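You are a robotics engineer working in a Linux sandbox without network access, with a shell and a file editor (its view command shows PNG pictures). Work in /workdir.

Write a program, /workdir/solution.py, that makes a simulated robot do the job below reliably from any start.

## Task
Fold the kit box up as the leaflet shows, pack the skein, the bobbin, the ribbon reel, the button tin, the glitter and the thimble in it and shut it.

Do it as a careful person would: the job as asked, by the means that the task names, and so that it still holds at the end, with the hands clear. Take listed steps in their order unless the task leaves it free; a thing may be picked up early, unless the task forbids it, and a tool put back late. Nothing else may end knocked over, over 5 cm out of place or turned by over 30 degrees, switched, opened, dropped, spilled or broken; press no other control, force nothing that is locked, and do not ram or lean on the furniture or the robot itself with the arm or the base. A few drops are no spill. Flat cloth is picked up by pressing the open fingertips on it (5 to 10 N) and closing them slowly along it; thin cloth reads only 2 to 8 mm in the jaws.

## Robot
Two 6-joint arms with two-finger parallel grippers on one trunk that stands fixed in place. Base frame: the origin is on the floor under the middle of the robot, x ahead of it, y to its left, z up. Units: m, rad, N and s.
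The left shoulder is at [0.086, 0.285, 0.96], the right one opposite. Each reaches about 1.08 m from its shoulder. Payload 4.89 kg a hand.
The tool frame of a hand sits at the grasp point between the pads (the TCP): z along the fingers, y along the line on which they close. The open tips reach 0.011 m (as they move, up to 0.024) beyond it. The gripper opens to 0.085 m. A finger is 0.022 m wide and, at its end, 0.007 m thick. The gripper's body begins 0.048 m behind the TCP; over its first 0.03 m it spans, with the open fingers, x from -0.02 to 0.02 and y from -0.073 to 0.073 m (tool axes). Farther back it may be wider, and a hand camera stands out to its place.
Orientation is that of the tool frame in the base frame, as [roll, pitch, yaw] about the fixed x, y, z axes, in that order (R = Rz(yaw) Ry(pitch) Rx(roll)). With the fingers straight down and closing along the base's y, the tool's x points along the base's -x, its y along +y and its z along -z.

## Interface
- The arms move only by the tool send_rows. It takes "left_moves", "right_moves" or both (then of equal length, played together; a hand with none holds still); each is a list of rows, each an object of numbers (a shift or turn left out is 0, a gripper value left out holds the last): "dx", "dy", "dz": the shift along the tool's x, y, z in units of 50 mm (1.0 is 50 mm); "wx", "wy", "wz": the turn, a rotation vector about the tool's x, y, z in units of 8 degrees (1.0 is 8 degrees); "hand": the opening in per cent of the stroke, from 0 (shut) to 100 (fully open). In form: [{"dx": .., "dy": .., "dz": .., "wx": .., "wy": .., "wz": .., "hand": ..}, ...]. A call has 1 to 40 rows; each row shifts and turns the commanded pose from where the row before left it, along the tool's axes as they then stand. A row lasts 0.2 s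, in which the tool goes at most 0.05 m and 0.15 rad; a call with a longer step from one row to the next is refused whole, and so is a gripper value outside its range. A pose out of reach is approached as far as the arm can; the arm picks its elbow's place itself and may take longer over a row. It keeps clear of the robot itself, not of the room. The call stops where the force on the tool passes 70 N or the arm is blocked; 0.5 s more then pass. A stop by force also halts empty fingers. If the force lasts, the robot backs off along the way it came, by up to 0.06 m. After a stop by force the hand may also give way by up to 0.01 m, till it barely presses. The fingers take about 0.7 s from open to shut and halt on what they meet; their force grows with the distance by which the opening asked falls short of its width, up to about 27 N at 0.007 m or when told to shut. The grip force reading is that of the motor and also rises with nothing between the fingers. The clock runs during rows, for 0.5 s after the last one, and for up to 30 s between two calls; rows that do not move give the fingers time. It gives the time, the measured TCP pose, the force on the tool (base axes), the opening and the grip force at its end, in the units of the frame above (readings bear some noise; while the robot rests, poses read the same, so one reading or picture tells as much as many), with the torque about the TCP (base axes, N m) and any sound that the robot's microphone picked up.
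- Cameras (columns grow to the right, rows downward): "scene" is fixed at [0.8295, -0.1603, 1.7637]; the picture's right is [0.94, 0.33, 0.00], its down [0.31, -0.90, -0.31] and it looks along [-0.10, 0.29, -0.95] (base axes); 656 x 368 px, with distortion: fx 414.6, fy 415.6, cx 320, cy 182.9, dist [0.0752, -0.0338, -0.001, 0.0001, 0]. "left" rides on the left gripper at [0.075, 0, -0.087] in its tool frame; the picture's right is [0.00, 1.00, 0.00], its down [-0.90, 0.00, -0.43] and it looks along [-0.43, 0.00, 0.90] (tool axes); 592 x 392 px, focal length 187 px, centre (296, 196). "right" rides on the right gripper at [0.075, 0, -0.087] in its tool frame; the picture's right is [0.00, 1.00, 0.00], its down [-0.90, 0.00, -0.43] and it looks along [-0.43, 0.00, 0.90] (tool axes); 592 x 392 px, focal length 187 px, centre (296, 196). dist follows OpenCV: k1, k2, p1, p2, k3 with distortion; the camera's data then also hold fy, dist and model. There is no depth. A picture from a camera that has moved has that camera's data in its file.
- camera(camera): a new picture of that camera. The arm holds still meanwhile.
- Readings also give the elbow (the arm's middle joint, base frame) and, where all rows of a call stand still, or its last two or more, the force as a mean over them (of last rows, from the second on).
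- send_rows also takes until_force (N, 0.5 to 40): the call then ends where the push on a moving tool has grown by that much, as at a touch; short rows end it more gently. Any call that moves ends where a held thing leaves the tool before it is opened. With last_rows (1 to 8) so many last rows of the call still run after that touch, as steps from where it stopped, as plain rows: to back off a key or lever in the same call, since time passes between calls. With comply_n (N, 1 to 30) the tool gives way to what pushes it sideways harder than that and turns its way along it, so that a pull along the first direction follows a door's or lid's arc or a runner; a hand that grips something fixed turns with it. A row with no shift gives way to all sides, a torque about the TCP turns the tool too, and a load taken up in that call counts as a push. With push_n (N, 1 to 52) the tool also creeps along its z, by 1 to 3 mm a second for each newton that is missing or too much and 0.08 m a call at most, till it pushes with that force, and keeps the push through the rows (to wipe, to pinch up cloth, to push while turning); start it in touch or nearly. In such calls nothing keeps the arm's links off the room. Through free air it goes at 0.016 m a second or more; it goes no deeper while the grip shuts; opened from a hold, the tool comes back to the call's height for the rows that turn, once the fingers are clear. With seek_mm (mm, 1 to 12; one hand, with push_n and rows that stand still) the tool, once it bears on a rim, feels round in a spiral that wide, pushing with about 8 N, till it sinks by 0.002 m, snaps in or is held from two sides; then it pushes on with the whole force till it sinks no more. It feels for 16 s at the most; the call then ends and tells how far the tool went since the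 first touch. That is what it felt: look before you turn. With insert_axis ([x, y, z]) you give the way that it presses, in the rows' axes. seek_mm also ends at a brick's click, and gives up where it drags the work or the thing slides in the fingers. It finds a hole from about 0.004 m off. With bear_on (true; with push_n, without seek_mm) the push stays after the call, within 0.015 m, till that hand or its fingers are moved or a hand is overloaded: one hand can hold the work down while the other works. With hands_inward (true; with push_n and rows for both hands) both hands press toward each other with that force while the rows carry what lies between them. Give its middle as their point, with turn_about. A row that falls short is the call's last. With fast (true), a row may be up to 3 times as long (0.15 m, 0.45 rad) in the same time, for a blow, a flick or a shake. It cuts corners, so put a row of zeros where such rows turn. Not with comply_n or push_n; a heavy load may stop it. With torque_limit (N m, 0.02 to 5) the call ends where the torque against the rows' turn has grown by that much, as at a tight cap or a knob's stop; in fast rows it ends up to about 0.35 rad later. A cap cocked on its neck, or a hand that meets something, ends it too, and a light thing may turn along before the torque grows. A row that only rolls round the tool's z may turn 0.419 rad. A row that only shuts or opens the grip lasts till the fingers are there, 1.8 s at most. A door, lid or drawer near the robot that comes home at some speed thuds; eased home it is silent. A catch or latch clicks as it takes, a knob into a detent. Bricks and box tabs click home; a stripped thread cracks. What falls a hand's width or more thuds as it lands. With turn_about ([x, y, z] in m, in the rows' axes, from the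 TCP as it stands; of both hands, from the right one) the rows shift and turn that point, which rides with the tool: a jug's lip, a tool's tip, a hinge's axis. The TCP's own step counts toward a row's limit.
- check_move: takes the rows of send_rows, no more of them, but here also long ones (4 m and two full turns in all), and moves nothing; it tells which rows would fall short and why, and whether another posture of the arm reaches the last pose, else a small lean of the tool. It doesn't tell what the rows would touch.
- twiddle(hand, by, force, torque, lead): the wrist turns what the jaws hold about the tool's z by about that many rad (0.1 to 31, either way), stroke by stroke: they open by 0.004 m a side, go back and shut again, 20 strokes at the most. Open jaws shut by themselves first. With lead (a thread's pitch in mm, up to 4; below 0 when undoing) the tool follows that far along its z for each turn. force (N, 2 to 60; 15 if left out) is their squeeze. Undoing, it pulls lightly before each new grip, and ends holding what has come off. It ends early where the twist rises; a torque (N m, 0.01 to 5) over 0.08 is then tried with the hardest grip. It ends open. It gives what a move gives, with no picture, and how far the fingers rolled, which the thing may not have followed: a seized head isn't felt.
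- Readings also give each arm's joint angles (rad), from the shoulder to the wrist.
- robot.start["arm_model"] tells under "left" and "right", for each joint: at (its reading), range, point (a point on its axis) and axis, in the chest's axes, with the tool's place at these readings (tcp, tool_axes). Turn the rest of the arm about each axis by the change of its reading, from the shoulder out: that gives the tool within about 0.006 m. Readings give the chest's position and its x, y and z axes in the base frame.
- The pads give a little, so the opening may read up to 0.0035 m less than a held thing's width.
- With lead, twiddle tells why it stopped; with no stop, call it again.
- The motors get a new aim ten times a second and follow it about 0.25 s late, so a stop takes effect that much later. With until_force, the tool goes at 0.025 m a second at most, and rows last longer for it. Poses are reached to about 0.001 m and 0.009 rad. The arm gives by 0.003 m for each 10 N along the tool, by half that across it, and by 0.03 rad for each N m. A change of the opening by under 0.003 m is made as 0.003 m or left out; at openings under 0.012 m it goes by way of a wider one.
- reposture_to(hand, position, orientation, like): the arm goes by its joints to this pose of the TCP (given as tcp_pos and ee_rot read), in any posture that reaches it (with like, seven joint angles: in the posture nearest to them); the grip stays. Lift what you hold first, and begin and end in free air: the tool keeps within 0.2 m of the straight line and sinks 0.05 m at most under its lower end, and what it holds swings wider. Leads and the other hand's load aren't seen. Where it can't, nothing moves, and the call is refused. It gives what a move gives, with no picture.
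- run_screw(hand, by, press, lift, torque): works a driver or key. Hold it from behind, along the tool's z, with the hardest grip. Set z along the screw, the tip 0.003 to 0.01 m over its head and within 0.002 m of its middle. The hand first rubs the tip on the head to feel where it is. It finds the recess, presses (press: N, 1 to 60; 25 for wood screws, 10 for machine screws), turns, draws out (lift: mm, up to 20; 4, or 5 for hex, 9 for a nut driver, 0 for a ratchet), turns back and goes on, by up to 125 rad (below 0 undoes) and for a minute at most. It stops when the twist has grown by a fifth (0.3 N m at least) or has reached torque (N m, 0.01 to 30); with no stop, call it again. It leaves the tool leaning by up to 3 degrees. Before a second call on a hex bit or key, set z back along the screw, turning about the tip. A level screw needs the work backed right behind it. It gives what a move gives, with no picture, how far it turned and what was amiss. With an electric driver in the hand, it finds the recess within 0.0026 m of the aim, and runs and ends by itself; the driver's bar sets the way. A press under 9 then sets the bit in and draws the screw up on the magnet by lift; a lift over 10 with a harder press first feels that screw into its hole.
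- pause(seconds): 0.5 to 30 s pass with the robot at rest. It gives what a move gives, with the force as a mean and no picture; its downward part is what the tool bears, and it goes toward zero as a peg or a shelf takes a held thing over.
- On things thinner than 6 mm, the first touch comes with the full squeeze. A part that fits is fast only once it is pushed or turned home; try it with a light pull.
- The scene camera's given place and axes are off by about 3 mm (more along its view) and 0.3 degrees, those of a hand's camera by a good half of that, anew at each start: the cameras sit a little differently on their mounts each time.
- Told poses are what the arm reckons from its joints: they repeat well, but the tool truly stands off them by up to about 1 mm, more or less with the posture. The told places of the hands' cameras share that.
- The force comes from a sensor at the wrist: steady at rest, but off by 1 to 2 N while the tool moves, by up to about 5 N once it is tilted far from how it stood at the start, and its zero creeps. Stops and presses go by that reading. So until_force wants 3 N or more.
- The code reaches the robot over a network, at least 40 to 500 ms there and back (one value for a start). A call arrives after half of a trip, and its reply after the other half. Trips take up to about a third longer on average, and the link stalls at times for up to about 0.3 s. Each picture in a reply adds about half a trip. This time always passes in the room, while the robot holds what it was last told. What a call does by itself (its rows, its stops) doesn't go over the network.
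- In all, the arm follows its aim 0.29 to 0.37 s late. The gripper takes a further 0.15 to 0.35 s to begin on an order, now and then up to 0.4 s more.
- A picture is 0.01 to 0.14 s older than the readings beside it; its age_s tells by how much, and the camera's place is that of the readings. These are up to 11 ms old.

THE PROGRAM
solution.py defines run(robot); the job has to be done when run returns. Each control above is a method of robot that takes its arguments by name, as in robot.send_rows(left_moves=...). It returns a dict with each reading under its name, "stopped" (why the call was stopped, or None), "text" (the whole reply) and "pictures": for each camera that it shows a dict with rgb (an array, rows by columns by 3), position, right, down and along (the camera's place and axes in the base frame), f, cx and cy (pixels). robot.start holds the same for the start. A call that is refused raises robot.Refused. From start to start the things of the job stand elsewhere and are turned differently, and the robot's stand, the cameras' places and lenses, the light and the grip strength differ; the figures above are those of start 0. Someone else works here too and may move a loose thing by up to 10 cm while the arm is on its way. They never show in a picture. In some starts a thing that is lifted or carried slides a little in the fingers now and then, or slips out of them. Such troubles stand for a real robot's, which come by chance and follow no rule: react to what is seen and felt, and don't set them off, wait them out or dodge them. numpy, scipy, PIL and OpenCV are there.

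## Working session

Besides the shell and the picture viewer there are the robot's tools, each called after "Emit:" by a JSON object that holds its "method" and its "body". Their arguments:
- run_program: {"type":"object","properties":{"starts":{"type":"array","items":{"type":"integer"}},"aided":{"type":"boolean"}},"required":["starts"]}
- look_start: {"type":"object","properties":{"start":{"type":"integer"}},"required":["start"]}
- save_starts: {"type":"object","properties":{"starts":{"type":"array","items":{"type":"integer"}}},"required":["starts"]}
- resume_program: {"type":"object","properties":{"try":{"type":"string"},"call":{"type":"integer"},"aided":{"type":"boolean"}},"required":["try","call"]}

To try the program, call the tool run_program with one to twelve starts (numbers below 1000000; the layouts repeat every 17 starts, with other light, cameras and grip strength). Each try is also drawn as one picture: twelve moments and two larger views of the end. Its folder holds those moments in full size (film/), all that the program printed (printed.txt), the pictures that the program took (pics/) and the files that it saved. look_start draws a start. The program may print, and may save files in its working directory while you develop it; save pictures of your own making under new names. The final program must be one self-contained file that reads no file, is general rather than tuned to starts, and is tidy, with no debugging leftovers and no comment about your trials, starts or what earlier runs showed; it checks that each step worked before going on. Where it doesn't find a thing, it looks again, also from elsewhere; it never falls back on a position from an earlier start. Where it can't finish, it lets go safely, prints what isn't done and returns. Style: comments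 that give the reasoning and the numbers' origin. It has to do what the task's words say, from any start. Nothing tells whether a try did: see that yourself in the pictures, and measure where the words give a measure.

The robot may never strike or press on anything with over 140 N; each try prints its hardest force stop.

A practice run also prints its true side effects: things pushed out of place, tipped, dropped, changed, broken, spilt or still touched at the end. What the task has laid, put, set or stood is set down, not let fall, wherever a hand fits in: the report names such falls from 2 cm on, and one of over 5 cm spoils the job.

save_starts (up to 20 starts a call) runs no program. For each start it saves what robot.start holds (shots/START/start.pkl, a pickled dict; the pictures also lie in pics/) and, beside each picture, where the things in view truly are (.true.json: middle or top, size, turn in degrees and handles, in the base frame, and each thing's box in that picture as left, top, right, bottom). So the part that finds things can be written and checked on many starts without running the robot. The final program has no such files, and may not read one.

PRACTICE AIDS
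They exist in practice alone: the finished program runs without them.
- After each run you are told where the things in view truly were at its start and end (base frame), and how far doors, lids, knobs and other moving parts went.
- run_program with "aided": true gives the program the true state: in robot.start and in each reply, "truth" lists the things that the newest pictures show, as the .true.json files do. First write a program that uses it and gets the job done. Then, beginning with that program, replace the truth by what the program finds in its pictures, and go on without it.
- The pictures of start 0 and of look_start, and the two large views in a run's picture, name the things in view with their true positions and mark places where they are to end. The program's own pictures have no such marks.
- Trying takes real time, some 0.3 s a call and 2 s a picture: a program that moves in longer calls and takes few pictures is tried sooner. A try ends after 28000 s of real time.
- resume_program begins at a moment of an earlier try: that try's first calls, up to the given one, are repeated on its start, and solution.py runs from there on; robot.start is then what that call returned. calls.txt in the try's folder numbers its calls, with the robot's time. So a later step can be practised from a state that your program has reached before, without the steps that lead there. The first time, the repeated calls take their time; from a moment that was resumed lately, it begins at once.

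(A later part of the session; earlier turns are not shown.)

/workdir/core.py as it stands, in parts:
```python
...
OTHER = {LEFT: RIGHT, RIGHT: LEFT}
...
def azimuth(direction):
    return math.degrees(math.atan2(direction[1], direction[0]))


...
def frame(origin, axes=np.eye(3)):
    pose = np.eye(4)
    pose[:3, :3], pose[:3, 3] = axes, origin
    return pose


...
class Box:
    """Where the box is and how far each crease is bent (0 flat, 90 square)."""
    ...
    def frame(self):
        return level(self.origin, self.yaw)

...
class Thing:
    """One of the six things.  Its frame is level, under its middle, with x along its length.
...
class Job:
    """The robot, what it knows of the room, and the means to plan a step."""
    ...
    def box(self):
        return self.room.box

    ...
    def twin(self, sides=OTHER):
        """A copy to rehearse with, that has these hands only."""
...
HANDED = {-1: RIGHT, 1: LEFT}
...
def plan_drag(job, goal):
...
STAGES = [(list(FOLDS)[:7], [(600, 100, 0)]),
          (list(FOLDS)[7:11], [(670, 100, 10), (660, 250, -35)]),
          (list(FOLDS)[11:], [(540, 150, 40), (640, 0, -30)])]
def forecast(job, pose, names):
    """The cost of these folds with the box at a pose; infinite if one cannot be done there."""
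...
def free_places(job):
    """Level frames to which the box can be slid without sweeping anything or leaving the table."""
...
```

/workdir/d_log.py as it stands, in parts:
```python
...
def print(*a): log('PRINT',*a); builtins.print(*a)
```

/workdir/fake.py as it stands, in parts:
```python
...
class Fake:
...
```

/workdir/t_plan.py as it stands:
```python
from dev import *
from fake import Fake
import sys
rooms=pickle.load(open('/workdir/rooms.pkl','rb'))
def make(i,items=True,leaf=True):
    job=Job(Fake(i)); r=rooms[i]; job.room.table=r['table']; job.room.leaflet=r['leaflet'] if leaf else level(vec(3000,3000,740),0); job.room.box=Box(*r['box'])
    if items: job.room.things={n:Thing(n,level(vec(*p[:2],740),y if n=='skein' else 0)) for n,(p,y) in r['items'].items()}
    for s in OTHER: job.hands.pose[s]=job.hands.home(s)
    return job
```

```bash
cd /workdir && cat src/e_see.py src/f_room.py
```

```text
# ---------------------------------------------------------------------------------------------
# Pictures
# ---------------------------------------------------------------------------------------------

class Picture:
    """One picture, without lens distortion and colour cast, and what the arms hide of it."""

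    def __init__(self, shot, camera, arms, mounts):
        self.camera, self.mounts = camera, mounts
        self.focal = vec(shot['f'], shot.get('fy', shot['f']))
        self.centre = vec(shot['cx'], shot['cy']) - 0.5     # pixels are counted at their middles
        axes = np.column_stack([shot['right'], shot['down'], shot['along']])
        self.told = frame(1000 * vec(*shot['position']), Rotation.from_matrix(axes).as_matrix())
        rgb = np.asarray(shot['rgb'], np.float32)
        clear = np.ones(rgb.shape[:2], np.float32)
        if shot.get('dist') is not None:
            lens = np.array([[self.focal[0], 0, self.centre[0]], [0, self.focal[1], self.centre[1]],
                             [0, 0, 1]])
            rgb, clear = (cv2.undistort(image, lens, vec(*shot['dist'])) for image in (rgb, clear))
        self.clear = ((clear > 0.99) & ~self.hidden_by(arms, clear.shape)).astype(np.float32)
        # Table, walls and leaflet are all nearly white, and fill most of the bright part.
        pixels = rgb[::4, ::4].reshape(-1, 3)
        pale = pixels[(pixels.min(1) > 0.6 * pixels.max(1)) & (pixels.max(1) < 250)]
        pale = pale[pale.sum(1) >= np.median(pale.sum(1))] if len(pale) > 50 else np.ones((1, 3))
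        white = np.median(pale, axis=0)
        self.rgb = (rgb * white.mean() / white).astype(np.float32)
        # The card's red: above 0.4 in light and shade alike, and under 0.2 for all around it.
        red, green, _ = cv2.split(cv2.GaussianBlur(self.rgb, (0, 0), 0.6))
        self.excess = red - green
        self.redness = self.excess / (red + green + 20)

    @property
    def pose(self):
        """The camera's pose, corrected by what is known of how it sits on its mount."""
        shift, twist = np.split(self.mounts[self.camera], 2)
        return self.told @ frame(shift, Rotation.from_rotvec(twist, degrees=True).as_matrix())

    def hidden_by(self, arms, shape):
        columns, rows = np.meshgrid(np.arange(1.5, shape[1], 4), np.arange(1.5, shape[0], 4))
        rays = self.rays(np.stack([columns, rows], -1)).astype(np.float32)
        hidden = np.zeros(rows.shape, np.float32)
        for spheres in arms:
            for centre, radius in zip(spheres[0] - self.pose[:3, 3], RADII):
                if norm(centre) > radius + 15:      # nearer ones are the camera's own housing
                    hidden[rays @ centre > math.sqrt(centre @ centre - radius ** 2)] = 1
        return cv2.resize(hidden, shape[::-1]) > 0.1

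    def rays(self, pixels):
        flat = (pixels - self.centre) / self.focal
        rays = np.concatenate([flat, np.ones_like(flat[..., :1])], -1) @ self.pose[:3, :3].T
        return rays / norm(rays)[..., None]

    def project(self, points):
        """Pixels of points; those behind the camera land far outside the picture."""
        local = carry(invert(self.pose), points)
        pixels = local[..., :2] / np.maximum(local[..., 2:], 1) * self.focal + self.centre
        return np.where(local[..., 2:] > 1, pixels.clip(-9999, 9999), -9999)

    def on_level(self, pixels, height):
        """The points at a height that these pixels show."""
        rays, eye = self.rays(pixels), self.pose[:3, 3]
        return eye + rays * ((height - eye[2]) / np.minimum(rays[..., 2], -1e-3))[..., None]


def sample(image, pixels):
    """Values of an image at (rows, columns, 2) pixels; zero outside it."""
    return cv2.remap(image, pixels.astype(np.float32), None, cv2.INTER_LINEAR)


def grid(pose, xs, ys):
    """Points (rows along y, columns along x) in the x-y plane of a pose."""
    x, y = np.meshgrid(xs, ys)
    return carry(pose, np.stack([x, y, 0 * x], -1))


# ---------------------------------------------------------------------------------------------
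# Finding the box
# ---------------------------------------------------------------------------------------------

def edge_points(outline):
    """Points 4 apart on an outline, away from its corners, the outward normal at each, and whether
    the card is cut there rather than creased."""
    points, normals = [], []
    sense = np.sign(cv2.contourArea(outline.astype(np.float32), oriented=True))
    for a, b in zip(outline, np.roll(outline, -1, axis=0)):
        length = norm(b - a)
        if length > 12:
            along = (b - a) / length
            for distance in span(4, length - 4, 4):
                points.append(a + distance * along)
                normals.append(sense * vec(along[1], -along[0]))
    points, normals = np.array(points), np.array(normals)
    return points, normals, panel_at(points + normals) == 0


def panel_map():
    """The flat blank at 2 pixels a mm, each panel filled with its number (from 1)."""
    image = np.zeros((600, 1100), np.uint8)
    for number, (_, _, _, outline) in enumerate(PANELS.values(), 1):
        corners = np.round(16 * (2 * (outline - MAP_CORNER) - 0.5)).astype(np.int32)
        cv2.fillPoly(image, [corners], number, shift=4)
    return image


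def panel_at(points):
    cell = (2 * (points - MAP_CORNER)).clip(0, (1099, 599)).astype(int)
    return PANEL_MAP[cell[..., 1], cell[..., 0]]


MAP_CORNER = vec(-350, -150)
PANEL_MAP = panel_map()
EDGES = {name: edge_points(panel[3]) for name, panel in PANELS.items()}
POSE = ('x', 'y', 'z', 'yaw')


def lineage(name):
    return [name] + lineage(PANELS[name][0]) if name else []


def cast(frames, eye, rays):
    """What rays from `eye` meet of the box: the number of the panel whose face they meet (0 for
    none, -1 for a cut edge of the card), and how far away."""
    met, depth = np.zeros(len(rays), int), np.full(len(rays), np.inf)
    for number, pose in enumerate(frames.values(), 1):
        start, along = carry(invert(pose), eye), rays @ pose[:3, :3]
        heights = vec(CARD, CARD / 2, 0) if start[2] > CARD / 2 else vec(0, CARD / 2, CARD)
        far = (heights[:, None] - start[2]) / np.where(along[:, 2] == 0, 1e-9, along[:, 2])
        inside = (panel_at(start[:2] + far[..., None] * along[:, :2]) == number) & (far > 0)
        far = np.where(inside, far, np.inf).min(0)
        nearer = far < depth
        met[nearer], depth[nearer] = np.where(inside[0], number, -1)[nearer], far[nearer]
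    return met, depth


def visible_edges(box, picture, names):
    """The points on these panels' edges that a picture should show: their panels, places, pixels
    and outward normals in the picture, and which are lines.  Against the table an edge is a step
    from red to not red; against card, a cut edge is a brown line and a crease does not show."""
    frames, eye = box.panel_frames(), picture.pose[:3, 3]
    order, labels, places = list(PANELS), [], []
    for name in names:
        points, normals, cut = EDGES[name]
        face = CARD if carry(invert(frames[name]), eye)[2] > CARD / 2 else 0
        trio = np.stack([points, points + normals, points + normals[:, ::-1] * (1, -1)])
        for part, height in ((trio, face), (trio[:, cut], CARD / 2)):
            places.append(carry(frames[name], np.insert(part, 2, height, axis=2)))
            labels += [(order.index(name) + 1, height != face)] * part.shape[1]
    (numbers, lines), places = np.array(labels).T, np.hstack(places)
    pixels, outward, along = picture.project(places)
    normals = (along - pixels)[:, ::-1] * (1, -1)
    # A normal is a pixel long; close by it is 1.1 mm long, as the model is no better than that.
    ahead = carry(invert(picture.pose), places[0])[:, 2].clip(40)
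    length = np.maximum(1, 1.1 * picture.focal[0] / ahead) / np.maximum(norm(normals), 1e-9)
    normals *= np.copysign(length, dot(normals, outward - pixels))[:, None]
    offsets = np.where(lines[:, None], (-4, -0.4, 0.4, 4), (-3, -1, 0.7, 5))
    probes = pixels[:, None] + offsets[..., None] * normals[:, None]
    keep = sample(picture.clear, probes).min(1) > 0.9
    rays = picture.rays(probes[keep]).reshape(-1, 3)
    met, depth = (values.reshape(-1, 4).T for values in cast(frames, eye, rays))
    step = (met[:2] == numbers[keep]).all(0) & (met[2] <= 0) & (met[3] == 0)
    in_front = depth[1] > norm(places[0, keep] - eye) - 8
    line = (met[[0, 3]] > 0).all(0) & (met[1:3] < 0).all(0) & in_front
    keep[keep] = np.where(lines[keep], line, step)
    return numbers[keep], places[0, keep], pixels[keep], normals[keep], lines[keep]


def edge_misses(picture, pixels, normals, lines, search):
    """How far along each normal the nearest such step or line lies; NaN if not within `search`
    pixels.  A step is placed by red minus green, which blur does not shift."""
    if not len(pixels):
        return np.zeros(0)
    offsets = np.arange(-search - 4, search + 4.1, 0.5)
    probes = pixels[:, None] + offsets[:, None] * normals[:, None]
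    excess, redness, clear = (sample(image, probes)
                              for image in (picture.excess, picture.redness, picture.clear))

    def at(values, offset):
        return values[:, 8 + round(2 * offset):values.shape[1] - 8 + round(2 * offset)]

    def strength(shift):
        fall = sum(at(excess, shift - by) - at(excess, shift + by) for by in (0.5, 1))
        dip = sum(at(redness, shift + by) - at(redness, shift + by / 6) for by in (-3, 3))
        return np.where(lines[:, None], dip, fall)

    before, peak, after = map(strength, (-0.5, 0, 0.5))
    inside = np.maximum(at(redness, -2.5), at(redness, -2))
    outside = np.minimum(at(redness, 1), at(redness, 2.5))
    step = (inside > 0.25) & (outside < 0.7 * inside) & (peak > 0.3 * at(excess, -2))
    line = at(redness, 0) < np.minimum(at(redness, -4), at(redness, 4)) - 0.04
    found = ((peak >= before) & (peak > after) & np.where(lines[:, None], line, step)
             & (at(clear, 2.5) > 0.5))
    misses = offsets[8:-8] + 0.25 * (after - before) / np.maximum(2 * peak - before - after, 1e-6)
    nearest, rows = np.where(found, np.abs(misses), np.inf).argmin(1), np.arange(len(pixels))
    return np.where(found[rows, nearest], misses[rows, nearest], np.nan)


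def edge_tally(box, pictures, names):
    """How many edge points of these panels the pictures bear out, and how many they should."""
    misses = np.concatenate([edge_misses(picture, *visible_edges(box, picture, names)[2:], 2)
                             for picture in pictures])
    return np.nansum(np.exp(-(misses / 1.5) ** 2)), len(misses)


def fit_box(box, pictures, doubt, names=PANELS, searches=(8, 4, 2, 2), mounts=None):
    """Move and bend a copy of `box` till the edges of the named panels lie on those seen.

    `doubt` holds the standard error of each part of the pose and each angle that may change;
    `mounts`, that of a camera's six mount errors if they are to be found as well.  Returns the
    box and the standard errors that are left.
    """
    box, keys = copy.deepcopy(box), list(doubt)
    cameras = sorted({picture.camera for picture in pictures}) if mounts is not None else []
    prior = 1 / np.concatenate([list(doubt.values()), *[mounts] * len(cameras)]) ** 2
    total, radian = np.zeros(len(prior)), math.radians(1)
    for search in searches:
        frames, slopes, misses = box.panel_frames(), [], []
        for picture in pictures:
            numbers, places, pixels, normals, lines = visible_edges(box, picture, names)
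            miss = edge_misses(picture, pixels, normals, lines, search)
            # `pull` is the change of the miss for a shift of the point, first in the camera's axes.
            local = carry(invert(picture.pose), places)
            pull = normals / dot(normals, normals)[:, None] * picture.focal / local[:, 2:]
            pull = np.column_stack([pull, -dot(pull, local[:, :2]) / local[:, 2]])
            by_mount = -np.hstack([pull, radian * np.cross(local, pull)])
            pull = pull @ picture.pose[:3, :3].T
            slope = dict(zip(POSE, [*pull.T, radian * np.cross(places - box.origin, pull)[:, 2]]))
            for name in set(keys) & set(PANELS):
                _, crease, out, _ = PANELS[name]
                axis = frames[name][:3, :3] @ vec(out[1], -out[0], 0)
                moves = np.array([False] + [name in lineage(other) for other in PANELS])[numbers]
                lever = places - carry(frames[name], crease)
                slope[name] = moves * radian * (np.cross(lever, pull) @ axis)
            slopes.append(np.column_stack([slope[key] for key in keys] + [
                by_mount * (camera == picture.camera) for camera in cameras]))
            misses.append(miss)
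        slopes, misses = np.vstack(slopes), np.concatenate(misses)
        slopes, misses = slopes[np.isfinite(misses)], misses[np.isfinite(misses)]
        # Least squares that lets go of wrong matches step by step.  Neighbouring points err
        # alike, so each one counts as if it were good to 1.5 pixels only.
        change = np.zeros(len(prior))
        for width in np.geomspace(search, 0.7, 8):
            weights = (1 + ((misses - slopes @ change) / width) ** 2) ** -2 / 1.5 ** 2
            information = slopes.T * weights @ slopes + np.diag(prior)
            change = np.linalg.solve(information, slopes.T @ (weights * misses) - prior * total)
        total += change
        for key, amount in zip(keys, change):
            if key in PANELS:
                box.angle[key] += amount
            elif key == 'yaw':
                box.yaw += amount
            else:
                box.origin[POSE.index(key)] += amount
        for camera, amount in zip(cameras, change[len(keys):].reshape(-1, 6)):
            pictures[0].mounts[camera] += amount
    return box, dict(zip(keys, np.sqrt(np.diag(np.linalg.inv(information)))))


def red_map(pictures, points):
    """Seen from above: 1 where these points show red, -1 where they do not, 0 where unseen."""
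    votes = seen = 0
    for picture in pictures:
        pixels = picture.project(points)
        clear = sample(picture.clear, pixels)
        votes = votes + clear * np.clip((sample(picture.redness, pixels) - 0.25) / 0.1, -1, 1)
        seen = seen + clear
    return (votes / np.maximum(seen, 1)).astype(np.float32)


def search_box(box, pictures, yaws, middle, far):
    """The box where its outline from above best covers red and is ringed by not red, among these
    yaws and within `far` of `middle`."""
    cell, half = 4, 95      # the blank reaches 355 from the floor's middle, and the ring 20 more
    offsets = np.arange(-far // cell - half, far // cell + half + 1) * cell
    seen = red_map(pictures, grid(frame(vec(*middle[:2], box.origin[2])), offsets, offsets))
    best = (-np.inf, None)
    for yaw in yaws:
        trial = box.bent({})
        trial.origin, trial.yaw = vec(0, 0, 0), yaw
        shape = np.zeros((2 * half + 1,) * 2, np.float32)
        for corners in trial.corners().values():
            cv2.fillPoly(shape, [np.round(8 * (corners[:, :2] / cell + half)).astype(np.int32)], 1,
                         shift=3)
        scores = cv2.matchTemplate(seen, 2 * shape - cv2.dilate(shape, np.ones((11, 11))),
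                                   cv2.TM_CCORR)
        _, score, _, (column, row) = cv2.minMaxLoc(scores)
        if score > best[0]:
            trial.origin = vec(*middle[:2] + offsets[[column + half, row + half]], box.origin[2])
            best = score, trial
    return best[1]


def swing_lid(box, pictures):
    """The box whose outline best covers the red in these pictures, with its lid swung anywhere
    from open to shut.  A shut lid has hardly any edges of its own to be found by."""
    reds = [cv2.resize(picture.clear * np.clip((picture.redness - 0.25) / 0.1, -1, 1), None,
                       fx=0.5, fy=0.5, interpolation=cv2.INTER_AREA) for picture in pictures]

    def trial(x, y, yaw, wall, both):
        wall = np.clip(wall, 20, 92)
        lid = np.clip(both - wall, 0, min(100, 181 - wall))
        flap = np.interp(wall + lid, (155, 170), (70, 88))
        angles = {'back wall': wall, 'lid': lid, 'flap': flap}
        return Box(box.origin + (x, y, 0), box.yaw + yaw).bent({**box.angle, **angles})

    def cover(values):
        total, panels = 0, trial(*values).corners().values()
        for picture, red in zip(pictures, reds):
            shape = np.zeros(red.shape, np.uint8)
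            for corners in panels:
                eighths = np.round(4 * picture.project(corners) - 2).astype(np.int32)
                cv2.fillPoly(shape, [eighths], 1, shift=3)
            total += cv2.mean(red, shape)[0] * cv2.countNonZero(shape)
        return total

    def climb(values):
        ways = np.vstack([np.diag(way * vec(2, 2, 0.7, 2, 1)) for way in (1, -1)])
        for size in (8, 4, 2, 1):
            while cover(better := max(values + size * ways, key=cover)) > cover(values):
                values = better
        return values

    # From shut, ajar, sprung back and wide open.
    starts = [vec(0, 0, 0, wall, both) for wall, both in ((88, 180), (85, 150), (50, 98), (32, 33))]
    return trial(*max(map(climb, starts), key=cover))


def locate(box, pictures, changed=()):
    """Fit a box that may have slid a little, and whose `changed` panels may stand at any angle.
    Returns it, and whether the pictures bear it out well enough to work by."""
    riders = {key: [] for key in (None, *changed)}
    for name in PANELS:
        riders[next((key for key in lineage(name) if key in changed), None)].append(name)
    pose = dict(x=10, y=10, yaw=4)
    box = fit_box(box, pictures, pose, riders[None], (10, 5, 3))[0]
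    for name in changed:
        def merit(trial):
            borne, expected = edge_tally(trial, pictures, riders[name])
            return borne - 0.3 * expected - abs(trial.angle[name] - box.angle[name]) / 100

        angles = span(-60 if 'ear' in name else 0, 93 if 'wall' in name else 135, 3)
        # The front wall's three creases are mostly bent alike, and spring back alike.
        for alike in [riders[name], ['inner wall'], [name]] if name == 'front wall' else [[name]]:
            box = max((box.bent(dict.fromkeys(alike, angle)) for angle in angles), key=merit)
            if box.angle[name] > 80:
                break
    fast = LOCKED if box.angle['inner wall'] > 80 and 'front wall' not in changed else ()
    doubt = {name: 6 if name in changed else 2.5 for name in PANELS
             if name in changed or box.angle[name] and name not in fast}
    box, left = fit_box(box, pictures, {**pose, **doubt}, searches=(3, 2, 2))
    tallies = [edge_tally(box, pictures, names) for names in [PANELS, *map(riders.get, changed)]]
    # Well enough: half of the edges are seen, the place is good to 1 and each angle to 3.
    error = max(left['x'], left['y'], 3 * left['yaw'], *(left[name] / 3 for name in changed))
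    return box, error < 1 and all(borne > max(0.45 * expected, 5) for borne, expected in tallies)


def relocate(box, pictures, changed=()):
    """The same for a box that may have been pushed far.  A right fit nearly always bears out two
    thirds of the edges; one that does not may be off along the box's own long edges."""
    def tally(fit):
        return vec(*edge_tally(fit[0], pictures, PANELS))

    fit = locate(box, pictures, changed)
    if fit[1] and tally(fit) @ (1, -0.68) > 0:
        return fit
    found = search_box(box, pictures, box.yaw + span(-60, 60, 3), box.origin, 160)
    return max(fit, locate(found, pictures, changed), key=lambda fit: tally(fit) @ (1, -0.3))


# ---------------------------------------------------------------------------------------------
# Finding the table and the leaflet
# ---------------------------------------------------------------------------------------------

def best_place(score, middle, yaw, far, wide):
    """The level frame that scores best within `far` of `middle` and `wide` of `yaw`, on ever finer
    grids.  score(origins, axes, step) rates many origins for one turn."""
    step = 18
    while step > 1:
        offsets = span(-far, far, step)
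        origins = grid(frame(middle), offsets, offsets).reshape(-1, 3)
        best = -np.inf
        for angle in yaw + span(-wide, wide, step / 4):
            scores = score(origins, turn(UP, angle), step)
            if scores.max() > best:
                best, found = scores.max(), (origins[scores.argmax()], angle)
        (middle, yaw), far, wide, step = found, 2 * step, step / 2, step / 2
    return level(middle, yaw), best


def mean_seen(pictures, values):
    """For each row, the mean over its points of what the pictures that show them give.
    values(picture) returns them, and how clear the view of each is."""
    pairs = [values(picture) for picture in pictures]
    total = sum(value * clear for value, clear in pairs)
    return (total / np.maximum(sum(clear for _, clear in pairs), 1)).mean(1)


def find_table(pictures, box):
    """The table's near right corner, from the fall in brightness over its near and right edge.
    The blank lies roughly along the table with its lid toward the robot."""
    edge = np.array([(x, 0, 0, 0, 1, 0) for x in span(20, 700, 40)]
                    + [(0, y, 0, 1, 0, 0) for y in span(20, 660, 40)])
    # The brightest channel makes the red card as bright as the table.
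    light = {picture: np.log(picture.rgb.max(2) + 15) for picture in pictures}

    def score(origins, axes, step):
        def fall(picture):
            inner, outer = (picture.project(origins[:, None] + (edge[:, :3] + way * edge[:, 3:])
                                            @ axes.T) for way in vec(1, -1) * max(step, 4))
            value = sample(light[picture], inner) - sample(light[picture], outer)
            clear = sample(picture.clear, inner) * sample(picture.clear, outer)
            return value.clip(-0.6, 0.6), clear
        return mean_seen(pictures, fall)

    return best_place(score, carry(box.frame, (-400, -200, 0)), box.yaw, 330, 45)[0]


# The middles of the leaflet's eleven drawings, and bare paper between and around them: x along the
# foot from its middle, y up the board.
DRAWINGS = [(-153, 219), (-53, 225), (49, 224), (148, 224), (-152, 140), (-51, 141), (50, 140),
            (152, 137), (-152, 51), (-25, 51), (128, 46)]
BARE_PAPER = [(-103, 200), (-2, 200), (99, 200), (-205, 180), (205, 180), (-100, 100), (0, 100),
              (100, 100), (-92, 20), (62, 50), (195, 50), (-205, 90), (0, 280), (-150, 275)]


def find_leaflet(pictures, box):
    """The leaflet's frame, from the pattern of its red drawings; None if that is not seen."""
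    points = np.insert(np.array(DRAWINGS + BARE_PAPER, float), 2, 0, axis=1)
    points = points @ turn((1, 0, 0), 90 - LEAFLET_LEAN).T
    sign = np.repeat([1, -1], [len(DRAWINGS), len(BARE_PAPER)])
    ink = {}
    for picture in pictures:
        # Blurred by about 14 on the board, a drawing is reddest at its middle.
        blur = 14 * picture.focal[0] / max(norm(picture.pose[:3, 3] - box.origin), 350)
        red = np.clip((picture.redness - 0.06) / 0.08, 0, 1) * picture.clear
        ink[picture] = (2 * cv2.GaussianBlur(red, (0, 0), blur)
                        / np.maximum(cv2.GaussianBlur(picture.clear, (0, 0), blur), 0.1) - 1)

    def score(origins, axes, step):
        def match(picture):
            pixels = picture.project(origins[:, None] + points @ axes.T)
            return sign * sample(ink[picture], pixels), sample(picture.clear, pixels)
        return mean_seen(pictures, match)

    leaflet, match = best_place(score, box.origin, 0, 560, 180)
    return leaflet if match > 0.55 else None
```

```bash
cd /workdir && cat src/g_things.py; ls; ls runs | tail -15; cat build.py
```

```text
# ---------------------------------------------------------------------------------------------
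# The six things
# ---------------------------------------------------------------------------------------------

# Length, width and height of each, in the order of packing; all but the skein stand on end.
SIZES = {'skein': (81, 35, 32), 'bobbin': (28, 28, 27), 'ribbon reel': (46, 46, 19),
         'button tin': (42, 42, 21), 'glitter': (32, 32, 24), 'thimble': (20, 20, 22)}

# Paints, read off close pictures: red, green and blue in per cent of the table's brightness, and
# the share of the ground's colour that a shiny face mirrors.
GROUND, MIRROR, STEEL = (0, 0, 0, 1), (0, 0, 0, 0.75), (80, 81, 86, 0)
WHITE, WOOL, BAND = (133, 133, 137, 0), (126, 130, 140, 0), (43, 62, 53, 0)
WOOD, THREAD, HOLE = (107, 89, 67, 0), (10, 35, 15, 0), (50, 45, 40, 0)
RIBBON, PRINT, BLUE, GOLD = (50, 17, 17, 0), (125, 105, 108, 0), (45, 54, 88, 0), (93, 76, 38, 0)

# Each thing is round about one axis.  Its profile lists rims on that axis: how far along it, the
# radius, and the paint of the band that leads there.
PROFILES = {
    'skein': [(0, 3, WOOL), (3, 8, WOOL), (11, 14, WOOL), (25, 17, WOOL), (56, 17, BAND),
              (70, 14, WOOL), (78, 8, WOOL), (81, 3, WOOL)],
    'bobbin': [(0, 3, HOLE), (0, 14, WOOD), (2.5, 14, WOOD), (2.5, 12, WOOD), (24.5, 12, THREAD),
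               (24.5, 14, WOOD), (27, 14, WOOD), (27, 2.5, WOOD), (27, 0, HOLE)],
    'ribbon reel': [(0, 23, WHITE), (1, 21, WHITE), (18, 21, RIBBON), (19, 23, WHITE),
                    (19, 21.5, WHITE), (19, 19.5, PRINT), (19, 5, WHITE), (19, 0, HOLE)],
    'button tin': [(0, 20, STEEL), (19, 21, MIRROR), (21, 20, STEEL), (21, 18, WHITE),
                   (21, 0, BLUE)],
    'glitter': [(0, 15.5, GOLD), (24, 16, GOLD), (24, 13.5, GOLD), (24, 0, WHITE)],
    'thimble': [(0, 9.5, MIRROR), (17, 7, MIRROR), (21, 5, STEEL), (22, 0, STEEL),
                (15, 3.5, WHITE)]}      # the last band stands for the highlight on its dome
RING = np.array([heading(angle) for angle in range(0, 360, 15)])


class Thing:
    """One of the six things.  Its frame is level, under its middle, with x along its length.
    `tip` is the angle of its axis from upright: 90 if it lies along x, 180 if upside down."""

    def __init__(self, name, pose, tip=0):
        self.name, self.frame, self.tip = name, pose, 90 if name == 'skein' else tip
        self.length, self.width, self.height = SIZES[name]
        if name != 'skein' and tip == 90:
            self.length, self.height = max(self.height, self.width), self.width

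    def middle(self):
        return self.frame[:3, 3] + UP * self.height / 2

    def solid(self):
        return Solid(shifted(self.frame, UP * self.height / 2),
                     ((self.length - self.width) / 2, 0, self.height / 2), self.width / 2)

    def moved(self, pose):
        thing = copy.copy(self)
        thing.frame = pose
        return thing

    def outline(self, poses):
        """Points round its foot, for each of these poses."""
        along = span(-1, 1, 0.5)[:, None, None] * vec((self.length - self.width) / 2, 0, 0)
        points = np.unique((along + RING[1::2] * self.width / 2).reshape(-1, 3), axis=0)
        return points @ poses[:, :3, :3].transpose(0, 2, 1) + poses[:, None, :3, 3]

    def drawn(self, eye, cell):
        """Its paints as seen from `eye` on the level through its middle, at `cell` a pixel.  Its
        middle is the picture's."""
        heights, radii, paints = zip(*PROFILES[self.name])
        heights = vec(*heights) - max(heights) / 2
        axes = self.frame[:3, :3] @ turn((0, 1, 0), self.tip)
        rims = (vec(*radii)[:, None, None] * RING + heights[:, None, None] * UP) @ axes.T
        eye = eye - self.middle()
        flat = (eye + (rims - eye) * eye[2] / (eye[2] - rims[..., 2:]))[..., :2] / cell
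        size = 2 * math.ceil(np.abs(flat).max() + 7 / cell) + 1
        # Painted three times too large, for smooth edges.  Bands far from the eye come first, and
        # of those on one face the outer ones.
        image = np.full((3 * size, 3 * size, 4), GROUND, np.float32)
        corners = np.round(16 * (3 * flat + 1.5 * size - 0.5)).astype(np.int32)
        bands = [[max(i - 1, 0), i] for i in range(len(paints))]
        bands.sort(key=lambda band: (-abs(heights[band] - eye @ axes[:, 2]).min(),
                                     -max(radii[i] for i in band)))
        for band in bands:
            hull = cv2.convexHull(corners[band].reshape(-1, 2))
            cv2.fillConvexPoly(image, hull, paints[band[1]], shift=4)
        return cv2.resize(image, (size, size), interpolation=cv2.INTER_AREA)


# Brightness counts for 0.3 only against colour, as the arms' shadows change it.
TONE = np.float32(np.eye(3) - 0.7 / 3)


def likeness(thing, picture, box, shifts):
    """How well a picture shows a thing if it is shifted along x (columns) and y (rows), and how
    much that counts.

    The thing's drawing, in any light and on a ground of any colour, is fitted to the picture.  The
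    likeness is the share that this explains of what bare ground would leave unexplained.
    """
    eye, middle, cell = picture.pose[:3, 3], thing.middle(), shifts[1] - shifts[0]
    pixel = norm(eye - middle) / picture.focal[0]
    # Views that are coarser than 3.5 a pixel or flatter than 30 degrees tell too little.
    if pixel > 3.5 or eye[2] - middle[2] < max(0.5 * norm(eye - middle), 60):
        return 0, 0
    paints = thing.drawn(eye, cell)
    half = len(paints) // 2
    offsets = shifts[0] + cell * np.arange(-half, len(shifts) + half)
    points = grid(frame(middle), offsets, offsets)
    pixels = picture.project(points)
    clear = sample(picture.clear, pixels) > 0.9
    if clear.any() and norm(middle - box.origin) < 450:
        rays = points[1::3, 1::3] - eye
        depths = cast(box.panel_frames(), eye, rays.reshape(-1, 3))[1].reshape(rays.shape[:2])
        clear &= cv2.resize(np.float32(depths > 1), clear.shape) > 0.9
    if not clear.any():
        return 0, 0
    view = sample(picture.rgb, pixels)
    view[~clear] = np.median(view[clear], axis=0)
    view = cv2.GaussianBlur(view @ TONE, (0, 0), 1 / cell)
    # The thing and 5 of ground round it are compared.
    window = cell * cv2.distanceTransform(np.uint8(paints[..., 3] > 0.9), cv2.DIST_L2, 3) <= 5
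    paints = cv2.GaussianBlur(paints, (0, 0), math.hypot(1, 0.8 * pixel) / cell)[window].T
    patches, seen = (sliding_window_view(image, window.shape, (0, 1))[..., window]
                     for image in (view, clear))
    patches = patches.reshape(len(shifts) ** 2, -1)
    energy = dot(patches, patches)

    def unexplained(ground, *own):
        parts = [*np.eye(3)[..., None] * ground, *np.argwhere(window).T - half, *own]
        basis, scales = np.linalg.qr(np.reshape(np.broadcast_arrays(*parts), (len(parts), -1)).T)
        fit = patches @ np.float32(basis * np.sign(scales.diagonal()))
        fit[:, 5:] = fit[:, 5:].clip(0)     # light is never negative
        return energy - dot(fit, fit)

    bare = unexplained(1)
    # Glare and overexposure make the paints paler.
    left = np.minimum(*(unexplained(paints[3], TONE @ (paints[:3] + glare * (1 - paints[3])))
                        for glare in (0, 100)))
    share = (bare - left) / (bare + 1.5 * patches.shape[1])     # 1.5 is the square of the grain
    return (share.clip(0).reshape(len(shifts), -1),
            np.interp(seen.mean(-1), (0.65, 0.9), (0, 1)) * min(1, (1.7 / pixel) ** 2))


# A thing, its mean likeness there, and how many good views of that place the mean is worth.
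Match = collections.namedtuple('Match', 'thing likeness views')


def best_match(room, guesses, pictures, shifts):
    """The best Match among guesses at one thing, each shifted over a grid."""
    solids = room.fixed_solids() + [thing.solid() for name, thing in room.things.items()
                                    if name != guesses[0].name]
    best = Match(guesses[0], -1, 0)
    for guess in guesses:
        points = grid(frame(guess.middle()), shifts, shifts)
        on_table = carry(invert(room.table), points)[..., :2]
        gaps = np.min([solid.distance(points) for solid in solids], axis=0) - guess.width / 2
        free = (np.abs(on_table - TABLE_SIZE / 2) < TABLE_SIZE / 2 + 15).all(-1) & (gaps > -6)
        pairs = [likeness(guess, picture, room.box, shifts) for picture in pictures if free.any()]
        views = free * sum(weight for _, weight in pairs)
        means = free * sum(share * weight for share, weight in pairs) / np.maximum(views, 1)
        if means.max() > best.likeness:
            at = np.unravel_index(means.argmax(), means.shape)
            thing = guess.moved(shifted(guess.frame, points[at] - guess.middle()))
            best = Match(thing, means[at], views[at])
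    return best


def match_near(room, thing, pictures):
    """The best Match within 8 of where a thing is taken to be."""
    turns = span(-15, 15, 3) if thing.tip == 90 else [0]
    return best_match(room, [thing.moved(thing.frame @ level(0 * UP, angle)) for angle in turns],
                      pictures, span(-8, 8, 1))


def match_far(room, name, pictures, middle, far, tips=(0, 90, 180)):
    """The best Match within `far` of `middle`.  A thing is drawn anew for each square of 100, as it
    is seen from another angle there."""
    offsets = np.arange(50 - far, far, 100)
    spots, matches = grid(frame(vec(*middle[:2], room.top)), offsets, offsets).reshape(-1, 3), []
    for tip in [90] if name == 'skein' else tips:
        turns = [0] if tip != 90 else range(0, 180, 20) if name == 'skein' else range(0, 360, 30)
        guesses = [Thing(name, level(spot, angle), tip) for spot in spots for angle in turns]
        rough = best_match(room, guesses, pictures, span(-50, 50, 3.2))
        matches.append(match_near(room, rough.thing, pictures))
    # A thing is taken to be tipped only if that fits clearly better.
    return max(matches, key=lambda match: match.likeness + 0.1 * (match.thing.tip == 0))


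build.py
core.py
d_full.py
d_log.py
d_run.py
d_state.py
d_survey.py
d_x.py
dev.py
e.py
ed.py
emb.py
fake.py
kin.py
lay.py
lg.sh
lib0.py
mk.py
mont.py
p.sh
pics
recs.py
rooms.pkl
runs
seg.sh
shots
solution.py
src
start0
t_data.py
t_dbg.py
t_ear.py
t_find.py
t_front.py
t_gone.py
t_items0.py
t_land.py
t_lay.py
t_leaf.py
t_lid.py
t_m.py
t_m2.py
t_m3.py
t_m4.py
t_m5.py
t_pack.py
t_pack2.py
t_paint.py
t_place.py
t_plan.py
t_prof.py
t_pry.py
t_reel.py
t_reloc.py
t_room.py
t_scan.py
t_share.py
t_sph.py
t_th.py
t_w.py
t_x.py
tl.sh
tmp
tools.py
068_start17
069_start17
070_start17
071_start34
071_start35
071_start36
071_start39
071_start41
071_start42
071_start43
071_start46
071_start47
071_start48
071_start49
071_start50
import glob,sys
src=''.join(open(f).read() for f in sorted(glob.glob('/workdir/src/*.py')))
open('/workdir/core.py','w').write(src.rstrip()+'\n')
if len(sys.argv)>1:
    extra=''.join(open(f).read() for f in sys.argv[1:] if f!='final')
    open('/workdir/solution.py','w').write(src.rstrip()+'\n'+extra)
```

```bash
cd /workdir && grep -n "=====\|PRINT\|begin" runs/071_start36/log.txt | cut -c1-220 | head -70; cat t_place.py | head -40; cat fake.py | head -60
```

```text
2:    begin 0.5 look_from ['left', ''] least 85 
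12:    begin 0.4 look_from ['left', ''] least 85 
16:    begin 1.9 look_from ['right', ''] least 85 
22:    begin 2.3 look_from ['right', ''] least 85 
26:    begin 1.8 touch ['left', 90] least 85 
37:    begin 0.4 look_from ['left', ''] least 85 
41:    begin 3.9 look_from ['left', ''] least 85 
45:    begin 0.2 look_from ['left', ''] least 85 
49:    begin 3.9 look_from ['left', ''] least 85 
59:===== find the blank and the six things call 26
60:    begin 1.4 bend ['right', 'right side', -20, 0, 0] least 79 (array([ 0., 34.,  7.]), [-0.19, -0.32, -0.93])
69:    begin 1.4 bend ['right', 'right side', -20, 0, 0] least 79 (array([ 0., 34.,  7.]), [-0.19, -0.32, -0.93])
89:===== fold the right side call 46
90:===== make room for the left side call 46
91:    begin 0.3 bend ['left', 'left side', 0, 0, 0] least 23 (array([  0., -34.,   7.]), [0.0, 0.37, -0.93])
99:    begin 0.3 bend ['left', 'left side', 0, 0, 0] least 23 (array([  0., -34.,   7.]), [0.0, 0.37, -0.93])
120:===== fold the left side call 67
121:    begin 1.2 bend_ear ['left', 'right front ear', 90] least 39 (array([-70.,  20.,   8.]), [0.43, 0.25, -0.87])
134:    begin 1.2 bend_ear ['left', 'right front ear', 90] least 39 (array([-70.,  20.,   8.]), [0.43, 0.25, -0.87])
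150:    begin 0.1 look_from ['left', ''] least 85 
155:===== fold the right front ear call 84
156:    begin 0.5 bend_ear ['left', 'left front ear', 90] least 32 (array([-30., -20.,   7.]), [0.0, 0.37, -0.93])
165:    begin 0.5 bend_ear ['left', 'left front ear', 90] least 32 (array([-30., -20.,   7.]), [0.0, 0.37, -0.93])
180:===== fold the left front ear call 99
181:    begin 0.5 bend_ear ['right', 'right back ear', 270] least 37 (array([30., 20.,  8.]), [-0.0, -0.5, -0.87])
189:    begin 0.5 bend_ear ['right', 'right back ear', 270] least 37 (array([30., 20.,  8.]), [-0.0, -0.5, -0.87])
203:===== fold the right back ear call 113
204:    begin 0.3 bend_ear ['left', 'left back ear', 90] least 38 (array([ 30., -20.,   7.]), [0.0, 0.37, -0.93])
212:    begin 0.3 bend_ear ['left', 'left back ear', 90] least 38 (array([ 30., -20.,   7.]), [0.0, 0.37, -0.93])
227:===== fold the left back ear call 128
228:PRINT The front wall gave trouble: the arms have no way to do it
234:PRINT The front wall is 79 degrees short
235:PRINT The front wall gave trouble: the arms have no way to do it
239:PRINT The front wall is 79 degrees short
240:PRINT The front wall gave trouble: the arms have no way to do it
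244:PRINT The front wall is 79 degrees short
245:PRINT The front wall gave trouble: the arms have no way to do it
249:PRINT The front wall is 79 degrees short
250:PRINT The front wall gave trouble: the arms have no way to do it
254:PRINT The front wall is 79 degrees short
263:PRINT Stopped: the front wall could not be folded.
264:PRINT Not done: fold the front wall, make room for the right wing, fold the right wing, fold the left wing, fold the flap, fold the back wall, pack the skein, pack the bobbin, pack the ribbon reel, pack the button ti
from t_plan import make,rooms
from dev import *
import sys
A=list(FOLDS)
def show(job,names):
    t=time.time(); c0=forecast(job,job.box.frame,names); w=best_move(job,names)
    if w: job.room.box=job.box.moved(w.arguments[1])
    c=forecast(job,job.box.frame,names)
    return f"[{c0:.0f}"+(f"->{c:.0f} @{job.box.origin[0]:.0f},{job.box.origin[1]:.0f},{job.box.yaw:.0f} {w.arguments[0][0]}" if w else '')+f" {time.time()-t:.0f}s]"
def done(job,names):
    for k in names: job.box.angle.update(FOLDS[k].angles)
for i in map(int,sys.argv[1:]):
    job=make(i); w=plan_bend(job,'right side'); out=[f"{i} {job.box.origin[:2].round()} {job.box.yaw:.0f}",f"{w[0]:.0f}" if w else '--']
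    done(job,A[:1])
    for names in (A[1:7],A[7:11]): out.append(show(job,names)); done(job,names)
    pickle.dump((job.box.origin,job.box.yaw,job.box.angle),open(f'/workdir/tmp/open{i}.pkl','wb'))
    job.room.things={}; out.append(show(job,A[11:]))
    print(*out,flush=True)
import pickle,numpy as np,copy
from scipy.spatial.transform import Rotation
class Fake:
    class Refused(Exception): pass
    def __init__(s,i):
        s.start=pickle.load(open(f'/workdir/shots/{i}/start.pkl','rb')); s.r={k:v for k,v in s.start.items() if k not in('pictures','arm_model')}; s.n=0; s.pics=0
        s.P={h:(np.array(s.r[h+'_tcp_pos']),Rotation.from_euler('xyz',s.r[h+'_ee_rot'])) for h in('left','right')}
    def send_rows(s,**kw):
        s.n+=1
        for h in('left','right'):
            rows=kw.get(h+'_moves')
            if not rows: continue
            assert 1<=len(rows)<=40; n=len(rows); p,R=s.P[h]
            for r in rows:
                d=np.array([r[k] for k in('dx','dy','dz')])*.05; w=np.radians(8*np.array([r[k] for k in('wx','wy','wz')]))
                assert np.linalg.norm(d)<=.05 and np.linalg.norm(w)<=.15
                p=p+R.apply(d); R=R*Rotation.from_rotvec(w)
                if 'hand' in r: s.r[h+'_width']=r['hand']*.00085
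            s.P[h]=p,R; s.r[h+'_tcp_pos']=list(p); s.r[h+'_ee_rot']=list(R.as_euler('xyz'))
        s.r['time_s']+=.2*n+.8; s.r['text']=''; return dict(s.r,pictures={})
    def pause(s,seconds): s.r['time_s']+=seconds+.3; return dict(s.r,pictures={})
    def camera(s,camera): s.pics+=1; return dict(text='',stopped=None,pictures={camera:s.start['pictures'][camera]})
```

```bash
cd /workdir && ls runs/071_start36 runs/071_start36/film; cat t_front.py
```

```text
runs/071_start36:
calls.txt
film
film.png
log.txt
pics
printed.txt
rec.pkl
solution.py
states.pkl

runs/071_start36/film:
00_0s.png
01_24s.png
02_35s.png
03_85s.png
04_97s.png
05_118s.png
06_132s.png
07_162s.png
08_185s.png
09_219s.png
10_243s.png
11_277s.png
import re,glob,sys
for f in sorted(glob.glob('runs/%s*/log.txt'%sys.argv[1])):
    L=[l.rstrip() for l in open(f) if '  off ' not in l and ' near ' not in l]
    def P(l):
        return [([float(x) for x in m[2].split()],[float(x) for x in m[3].split()]) for m in re.finditer(r' ([LR])\[([^\]]*)\] F\[([^\]]*)\]',l)]
    on=False; out=[]
    for i,l in enumerate(L):
        if l.startswith('    begin') and ('raise_front' in l or 'catch_front' in l) and not on: on=True; out=[l[14:40]]; fm=0
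        if not on: continue
        for p,F in P(l):
            if 78<p[0]<88 and 52<p[2]<64 and abs(p[1])<12 and not any('iron' in o for o in out[-1:]) and not any('hold' in o for o in out): out.append('iron %.0f,%.1f F%.0f'%(p[0],p[2],F[2]))
            if 90<p[0]<102 and 44<p[2]<53 and not any('hold' in o for o in out): out.append('hold %.0f,%.1f F%.0f,%.0f'%(p[0],p[2],F[0],F[2]))
            if p[2]<20 and 55<p[0]<90: fm=max(fm,-F[0])
        if 'click' in l: out.append('click*%d'%l.count('click'))
        if 'PRINT' in l: out.append(l[6:60])
        if 'locate' in l and len(out)>1:
            out.append('Fmax %.0f'%fm); out.append(l.split('|')[1]); print(f[5:16],' '.join(re.sub(r'[rl][fb]e=[-0-9]*| [rl]s=[0-9]*|tilt0','',o) for o in out)); on=False
```

```bash
cd /workdir && cat dev.py; cat > t_state.py <<'EOF'
# load a saved state offline: job=load(run,mark)
from dev import *
import core,pickle
from fake import Fake
def load(run,mark):
    st=pickle.load(open(f'/workdir/runs/{run}/states.pkl','rb'))[mark]
    j=Job(Fake(0)); j.__dict__.update(st['job']); j.room.__dict__.update(st['room'])
    o,y,a=st['room']['box']; j.room.box=Box(o,y); j.room.box.angle=a
    j.room.things={}
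    for n,d in st['room']['things'].items(): t=Thing.__new__(Thing); t.__dict__.update(d); j.room.things[n]=t
    j.hands.pose,j.hands.opening,j.hands.zero=st['pose'],st['opening'],st['zero']
    return j
EOF
cat > t_x.py <<'EOF'
from t_state import *
j=load('071_start36','fold the left back ear')
print(j.box.origin,j.box.yaw,j.box.angle)
print(j.room.leaflet, j.room.table)
for n,t in j.room.things.items(): print(n,t.frame[:3,3])
for side in OTHER:
  for hand in HANDED:
    for sc,sides in((roll,OTHER),(raise_front,[side])):
        tr=j.twin(sides)
        try: sc(tr,side,hand); print(side,hand,sc.__name__,'ok',tr.hands.least,tr.hands.spare)
        except NoWay as e: print(side,hand,sc.__name__,e,tr.hands.least,tr.hands.spare)
EOF
export OMP_NUM_THREADS=1 OPENBLAS_NUM_THREADS=1; python t_x.py; sed -n 227,236p runs/071_start36/log.txt | cut -c1-250
```

```text
from core import *
import core,json,pickle,glob,time,lay
np.set_printoptions(suppress=True,precision=2,linewidth=200)
def mounts0(): return {c:np.zeros(6) for c in (LEFT,RIGHT,'scene')}
def pose_of(d,h): return frame(np.array(d[h+'_tcp_pos'])*1000,Rotation.from_euler('xyz',d[h+'_ee_rot']).as_matrix())
def arms_of(d): return [Posture(h,pose_of(d,h)).spheres(min(85,d[h+'_width']*1000)) for h in (LEFT,RIGHT)]
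def start_pics(i):
    d=pickle.load(open(f'/workdir/shots/{i}/start.pkl','rb')); m=mounts0()
    return [Picture(s,c,arms_of(d),m) for c,s in d['pictures'].items()]
def shot(prefix):
    c=json.load(open(prefix+'.json')); c['rgb']=cv2.imread(prefix+'.png')[:,:,::-1].copy(); return c
def draw(pic,box=None,k=2,mask=True):
    im=np.clip(pic.rgb,0,255).astype(np.uint8)[:,:,::-1].copy()
    if mask: im[pic.clear<0.5,0]=np.clip(im[pic.clear<0.5,0].astype(int)+70,0,255)
    im=cv2.resize(im,None,fx=k,fy=k,interpolation=cv2.INTER_CUBIC)
    if box is not None:
        n,pl,px,nr,ln=visible_edges(box,pic,PANELS); m=edge_misses(pic,px,nr,ln,2)
        for p,mm in zip(px,m):
            cv2.circle(im,tuple(np.round(((p+0.5)*k-0.5)*8).astype(int).tolist()),8,(0,255,0) if abs(mm)<1 else (0,255,255) if abs(mm)<3 else (255,0,255),-1,cv2.LINE_AA,3)
    return im
def sheet(ims,cols,path='/workdir/tmp/a.png'):
    H=max(i.shape[0] for i in ims); W=max(i.shape[1] for i in ims); out=np.zeros((H*-(-len(ims)//cols),W*cols,3),np.uint8)
    for k,i in enumerate(ims): out[H*(k//cols):H*(k//cols)+i.shape[0],W*(k%cols):W*(k%cols)+i.shape[1]]=i
    cv2.imwrite(path,out)
[625.86 359.58 740.  ] 8.806515071098378 {'floor': 0.0, 'right side': np.float64(88.7697259139076), 'right front ear': np.float64(93.75261191329552), 'right back ear': np.float64(89.99750003966133), 'left side': np.float64(89.11315725501473), 'left front ear': np.float64(91.71612228889535), 'left back ear': np.float64(91.69919109461868), 'front wall': 0.0, 'wall top': 0.0, 'inner wall': 0.0, 'back wall': 0.0, 'lid': 0.0, 'flap': 0.0, 'right wing': 0.0, 'left wing': 0.0}
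[[  1.     0.     0.   612.21]
 [  0.     1.     0.   590.75]
 [  0.     0.     1.   740.  ]
 [  0.     0.     0.     1.  ]] [[  1.     0.     0.   377.36]
 [ -0.     1.     0.   141.4 ]
 [  0.     0.     1.   740.  ]
 [  0.     0.     0.     1.  ]]
skein [894.51 446.85 740.  ]
bobbin [984.14 353.23 740.  ]
ribbon reel [1022.64  233.48  740.  ]
button tin [899.76 317.85 740.  ]
glitter [912.26 225.1  740.  ]
thimble [857.01 190.73 740.  ]
left -1 roll out of the right arm's reach 68.03570376845045 -0.23333333333333336
left -1 raise_front ok 23.350918839587223 4.508147791740702
left 1 roll out of the right arm's reach 68.68302690018822 -0.23333333333333336
left 1 raise_front ok 27.69800741320754 4.531458047887913
right -1 roll something is in the way -7.483507044064922 2.326370539457341
right -1 raise_front out of the right arm's reach inf -0.23333333333333336
right 1 roll out of the right arm's reach 37.24065699403175 -0.23333333333333336
right 1 raise_front out of the right arm's reach inf -0.23333333333333336
===== fold the left back ear call 128
PRINT The front wall gave trouble: the arms have no way to do it
129 t264 L[-111.7   59.2  125.2] F[ 1. -1.  0.] w0.0  
130 t265 R[ 30.9 -38.7 125. ] F[-1.  1. -0.] w0.0  
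131   pic left true@[-0.9 -0.4] 0.2 tilt0 rs=89 rfe=94 rbe=91 ls=89 lfe=92 lbe=92
132   pic right true@[-0.9 -0.4] 0.2 tilt0 rs=89 rfe=94 rbe=91 ls=89 lfe=92 lbe=92
    locate 2 True ['594/694', '14/29'] est@[625.2 359.2 740. ] 8.8 rs=89 rfe=93 rbe=91 ls=89 lfe=91 lbe=93 | true@[-0.3 -0.2] 0.2 tilt0 rs=89 rfe=94 rbe=91 ls=89 lfe=92 lbe=92
PRINT The front wall is 79 degrees short
PRINT The front wall gave trouble: the arms have no way to do it
133   pic left true@[-0.3 -0.2] 0.2 tilt0 rs=89 rfe=94 rbe=91 ls=89 lfe=92 lbe=92
```

View /workdir/runs/071_start36/film/11_277s.png

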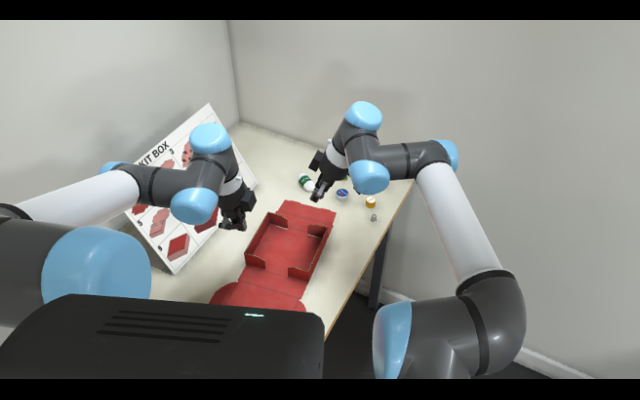

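```bash
cd /workdir && cat > t_x.py <<'EOF'
from t_state import *
j=load('071_start36','fold the left back ear')
names=STAGES[1][0]
print(names)
places=list(free_places(j))
free=[p for p,f in places if f()]
print(len(places),len(free))
t=time.time()
for p in free:
    c=forecast(j,p,names[:1]); 
    if c<np.inf: print(p[:2,3],round(azimuth(p[:3,0])),'%.1f'%c,'%.1f'%forecast(j,p,names), plan_drag(j,p) is not None,flush=True)
    if time.time()-t>400: break
EOF
export OMP_NUM_THREADS=1 OPENBLAS_NUM_THREADS=1; python t_x.py; grep -n "make room for the front" -A3 -B8 runs/071_start36/log.txt | cut -c1-200; nproc
```

```text
['right wing', 'left wing', 'flap', 'back wall']
135 2
[640. 250.] -50 0.0 0.0 True
[670. 300.] 0 0.0 inf True
1
```

```bash
cd /workdir && for r in runs/*_start2 runs/*_start19; do [ -f $r/log.txt ] && grep -q "===== fold the front wall" $r/log.txt && { echo $r; grep "begin.*\(drag\|raise_front\)\|=====.*\(room\|front wall\)" $r/log.txt | cut -c1-150 | uniq; grep locate $r/log.txt | sed 's/.*est@//' | cut -c1-30 | awk 'NR%6==1'; }; done 2>/dev/null | tail -70
```

```text
runs/054_start2
    begin 0.6 drag ['right', '', -1, -25, 0, 0] least 51 
===== make room for the left side call 57
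    begin 4.4 raise_front ['left', -1] least 28 (array([-120.,  -35.,    8.]), [0.25, 0.43, -0.87])
    begin 4.4 raise_front ['left', -1] least 28 (array([-120.,  -36.,    8.]), [0.25, 0.43, -0.87])
===== fold the front wall call 166
===== make room for the right wing call 166
    begin 3.1 drag ['left', '', 1, 45, 180, 0] least 14 
[621.2 355.6 739.5] 9.2  | tru
[610.2 223.8 739.5] 0.1 rs=92 
[610.9 224.7 739.5] 0.1 rs=88 
[599.7 225.  739.5] -0.5 rs=88
[600.3 224.2 739.5] -1.1 rs=90
[603.8 224.9 739.5] -0.8 rs=90
[603.9 224.7 739.5] -0.6 rs=90
[604.9 224.7 739.5] -0.7 rs=90
[490.  299.5 739.5] 40.1 rs=90
runs/060_start19
    begin 0.6 drag ['right', '', -1, -25, 0, 0] least 50 
===== make room for the left side call 56
    begin 4.4 raise_front ['left', -1] least 26 (array([-120.,  -35.,    8.]), [0.25, 0.43, -0.87])
    begin 4.4 raise_front ['left', -1] least 26 (array([-121.,  -35.,    8.]), [0.25, 0.43, -0.87])
===== fold the front wall call 164
===== make room for the right wing call 164
    begin 2.1 drag ['left', '', 1, -45, 180, 0] least 17 
[622.6 356.1 739.8] 9.1  | tru
[611.5 221.7 739.8] 0.1 rs=95 
[612.9 224.  739.8] 0.1 rs=89 
[615.9 224.9 739.8] -2.3 rs=90
[620.6 227.5 739.8] -0.9 rs=90
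[620.8 227.4 739.8] -1.0 rs=90
[620.9 226.5 739.8] -1.0 rs=90
```

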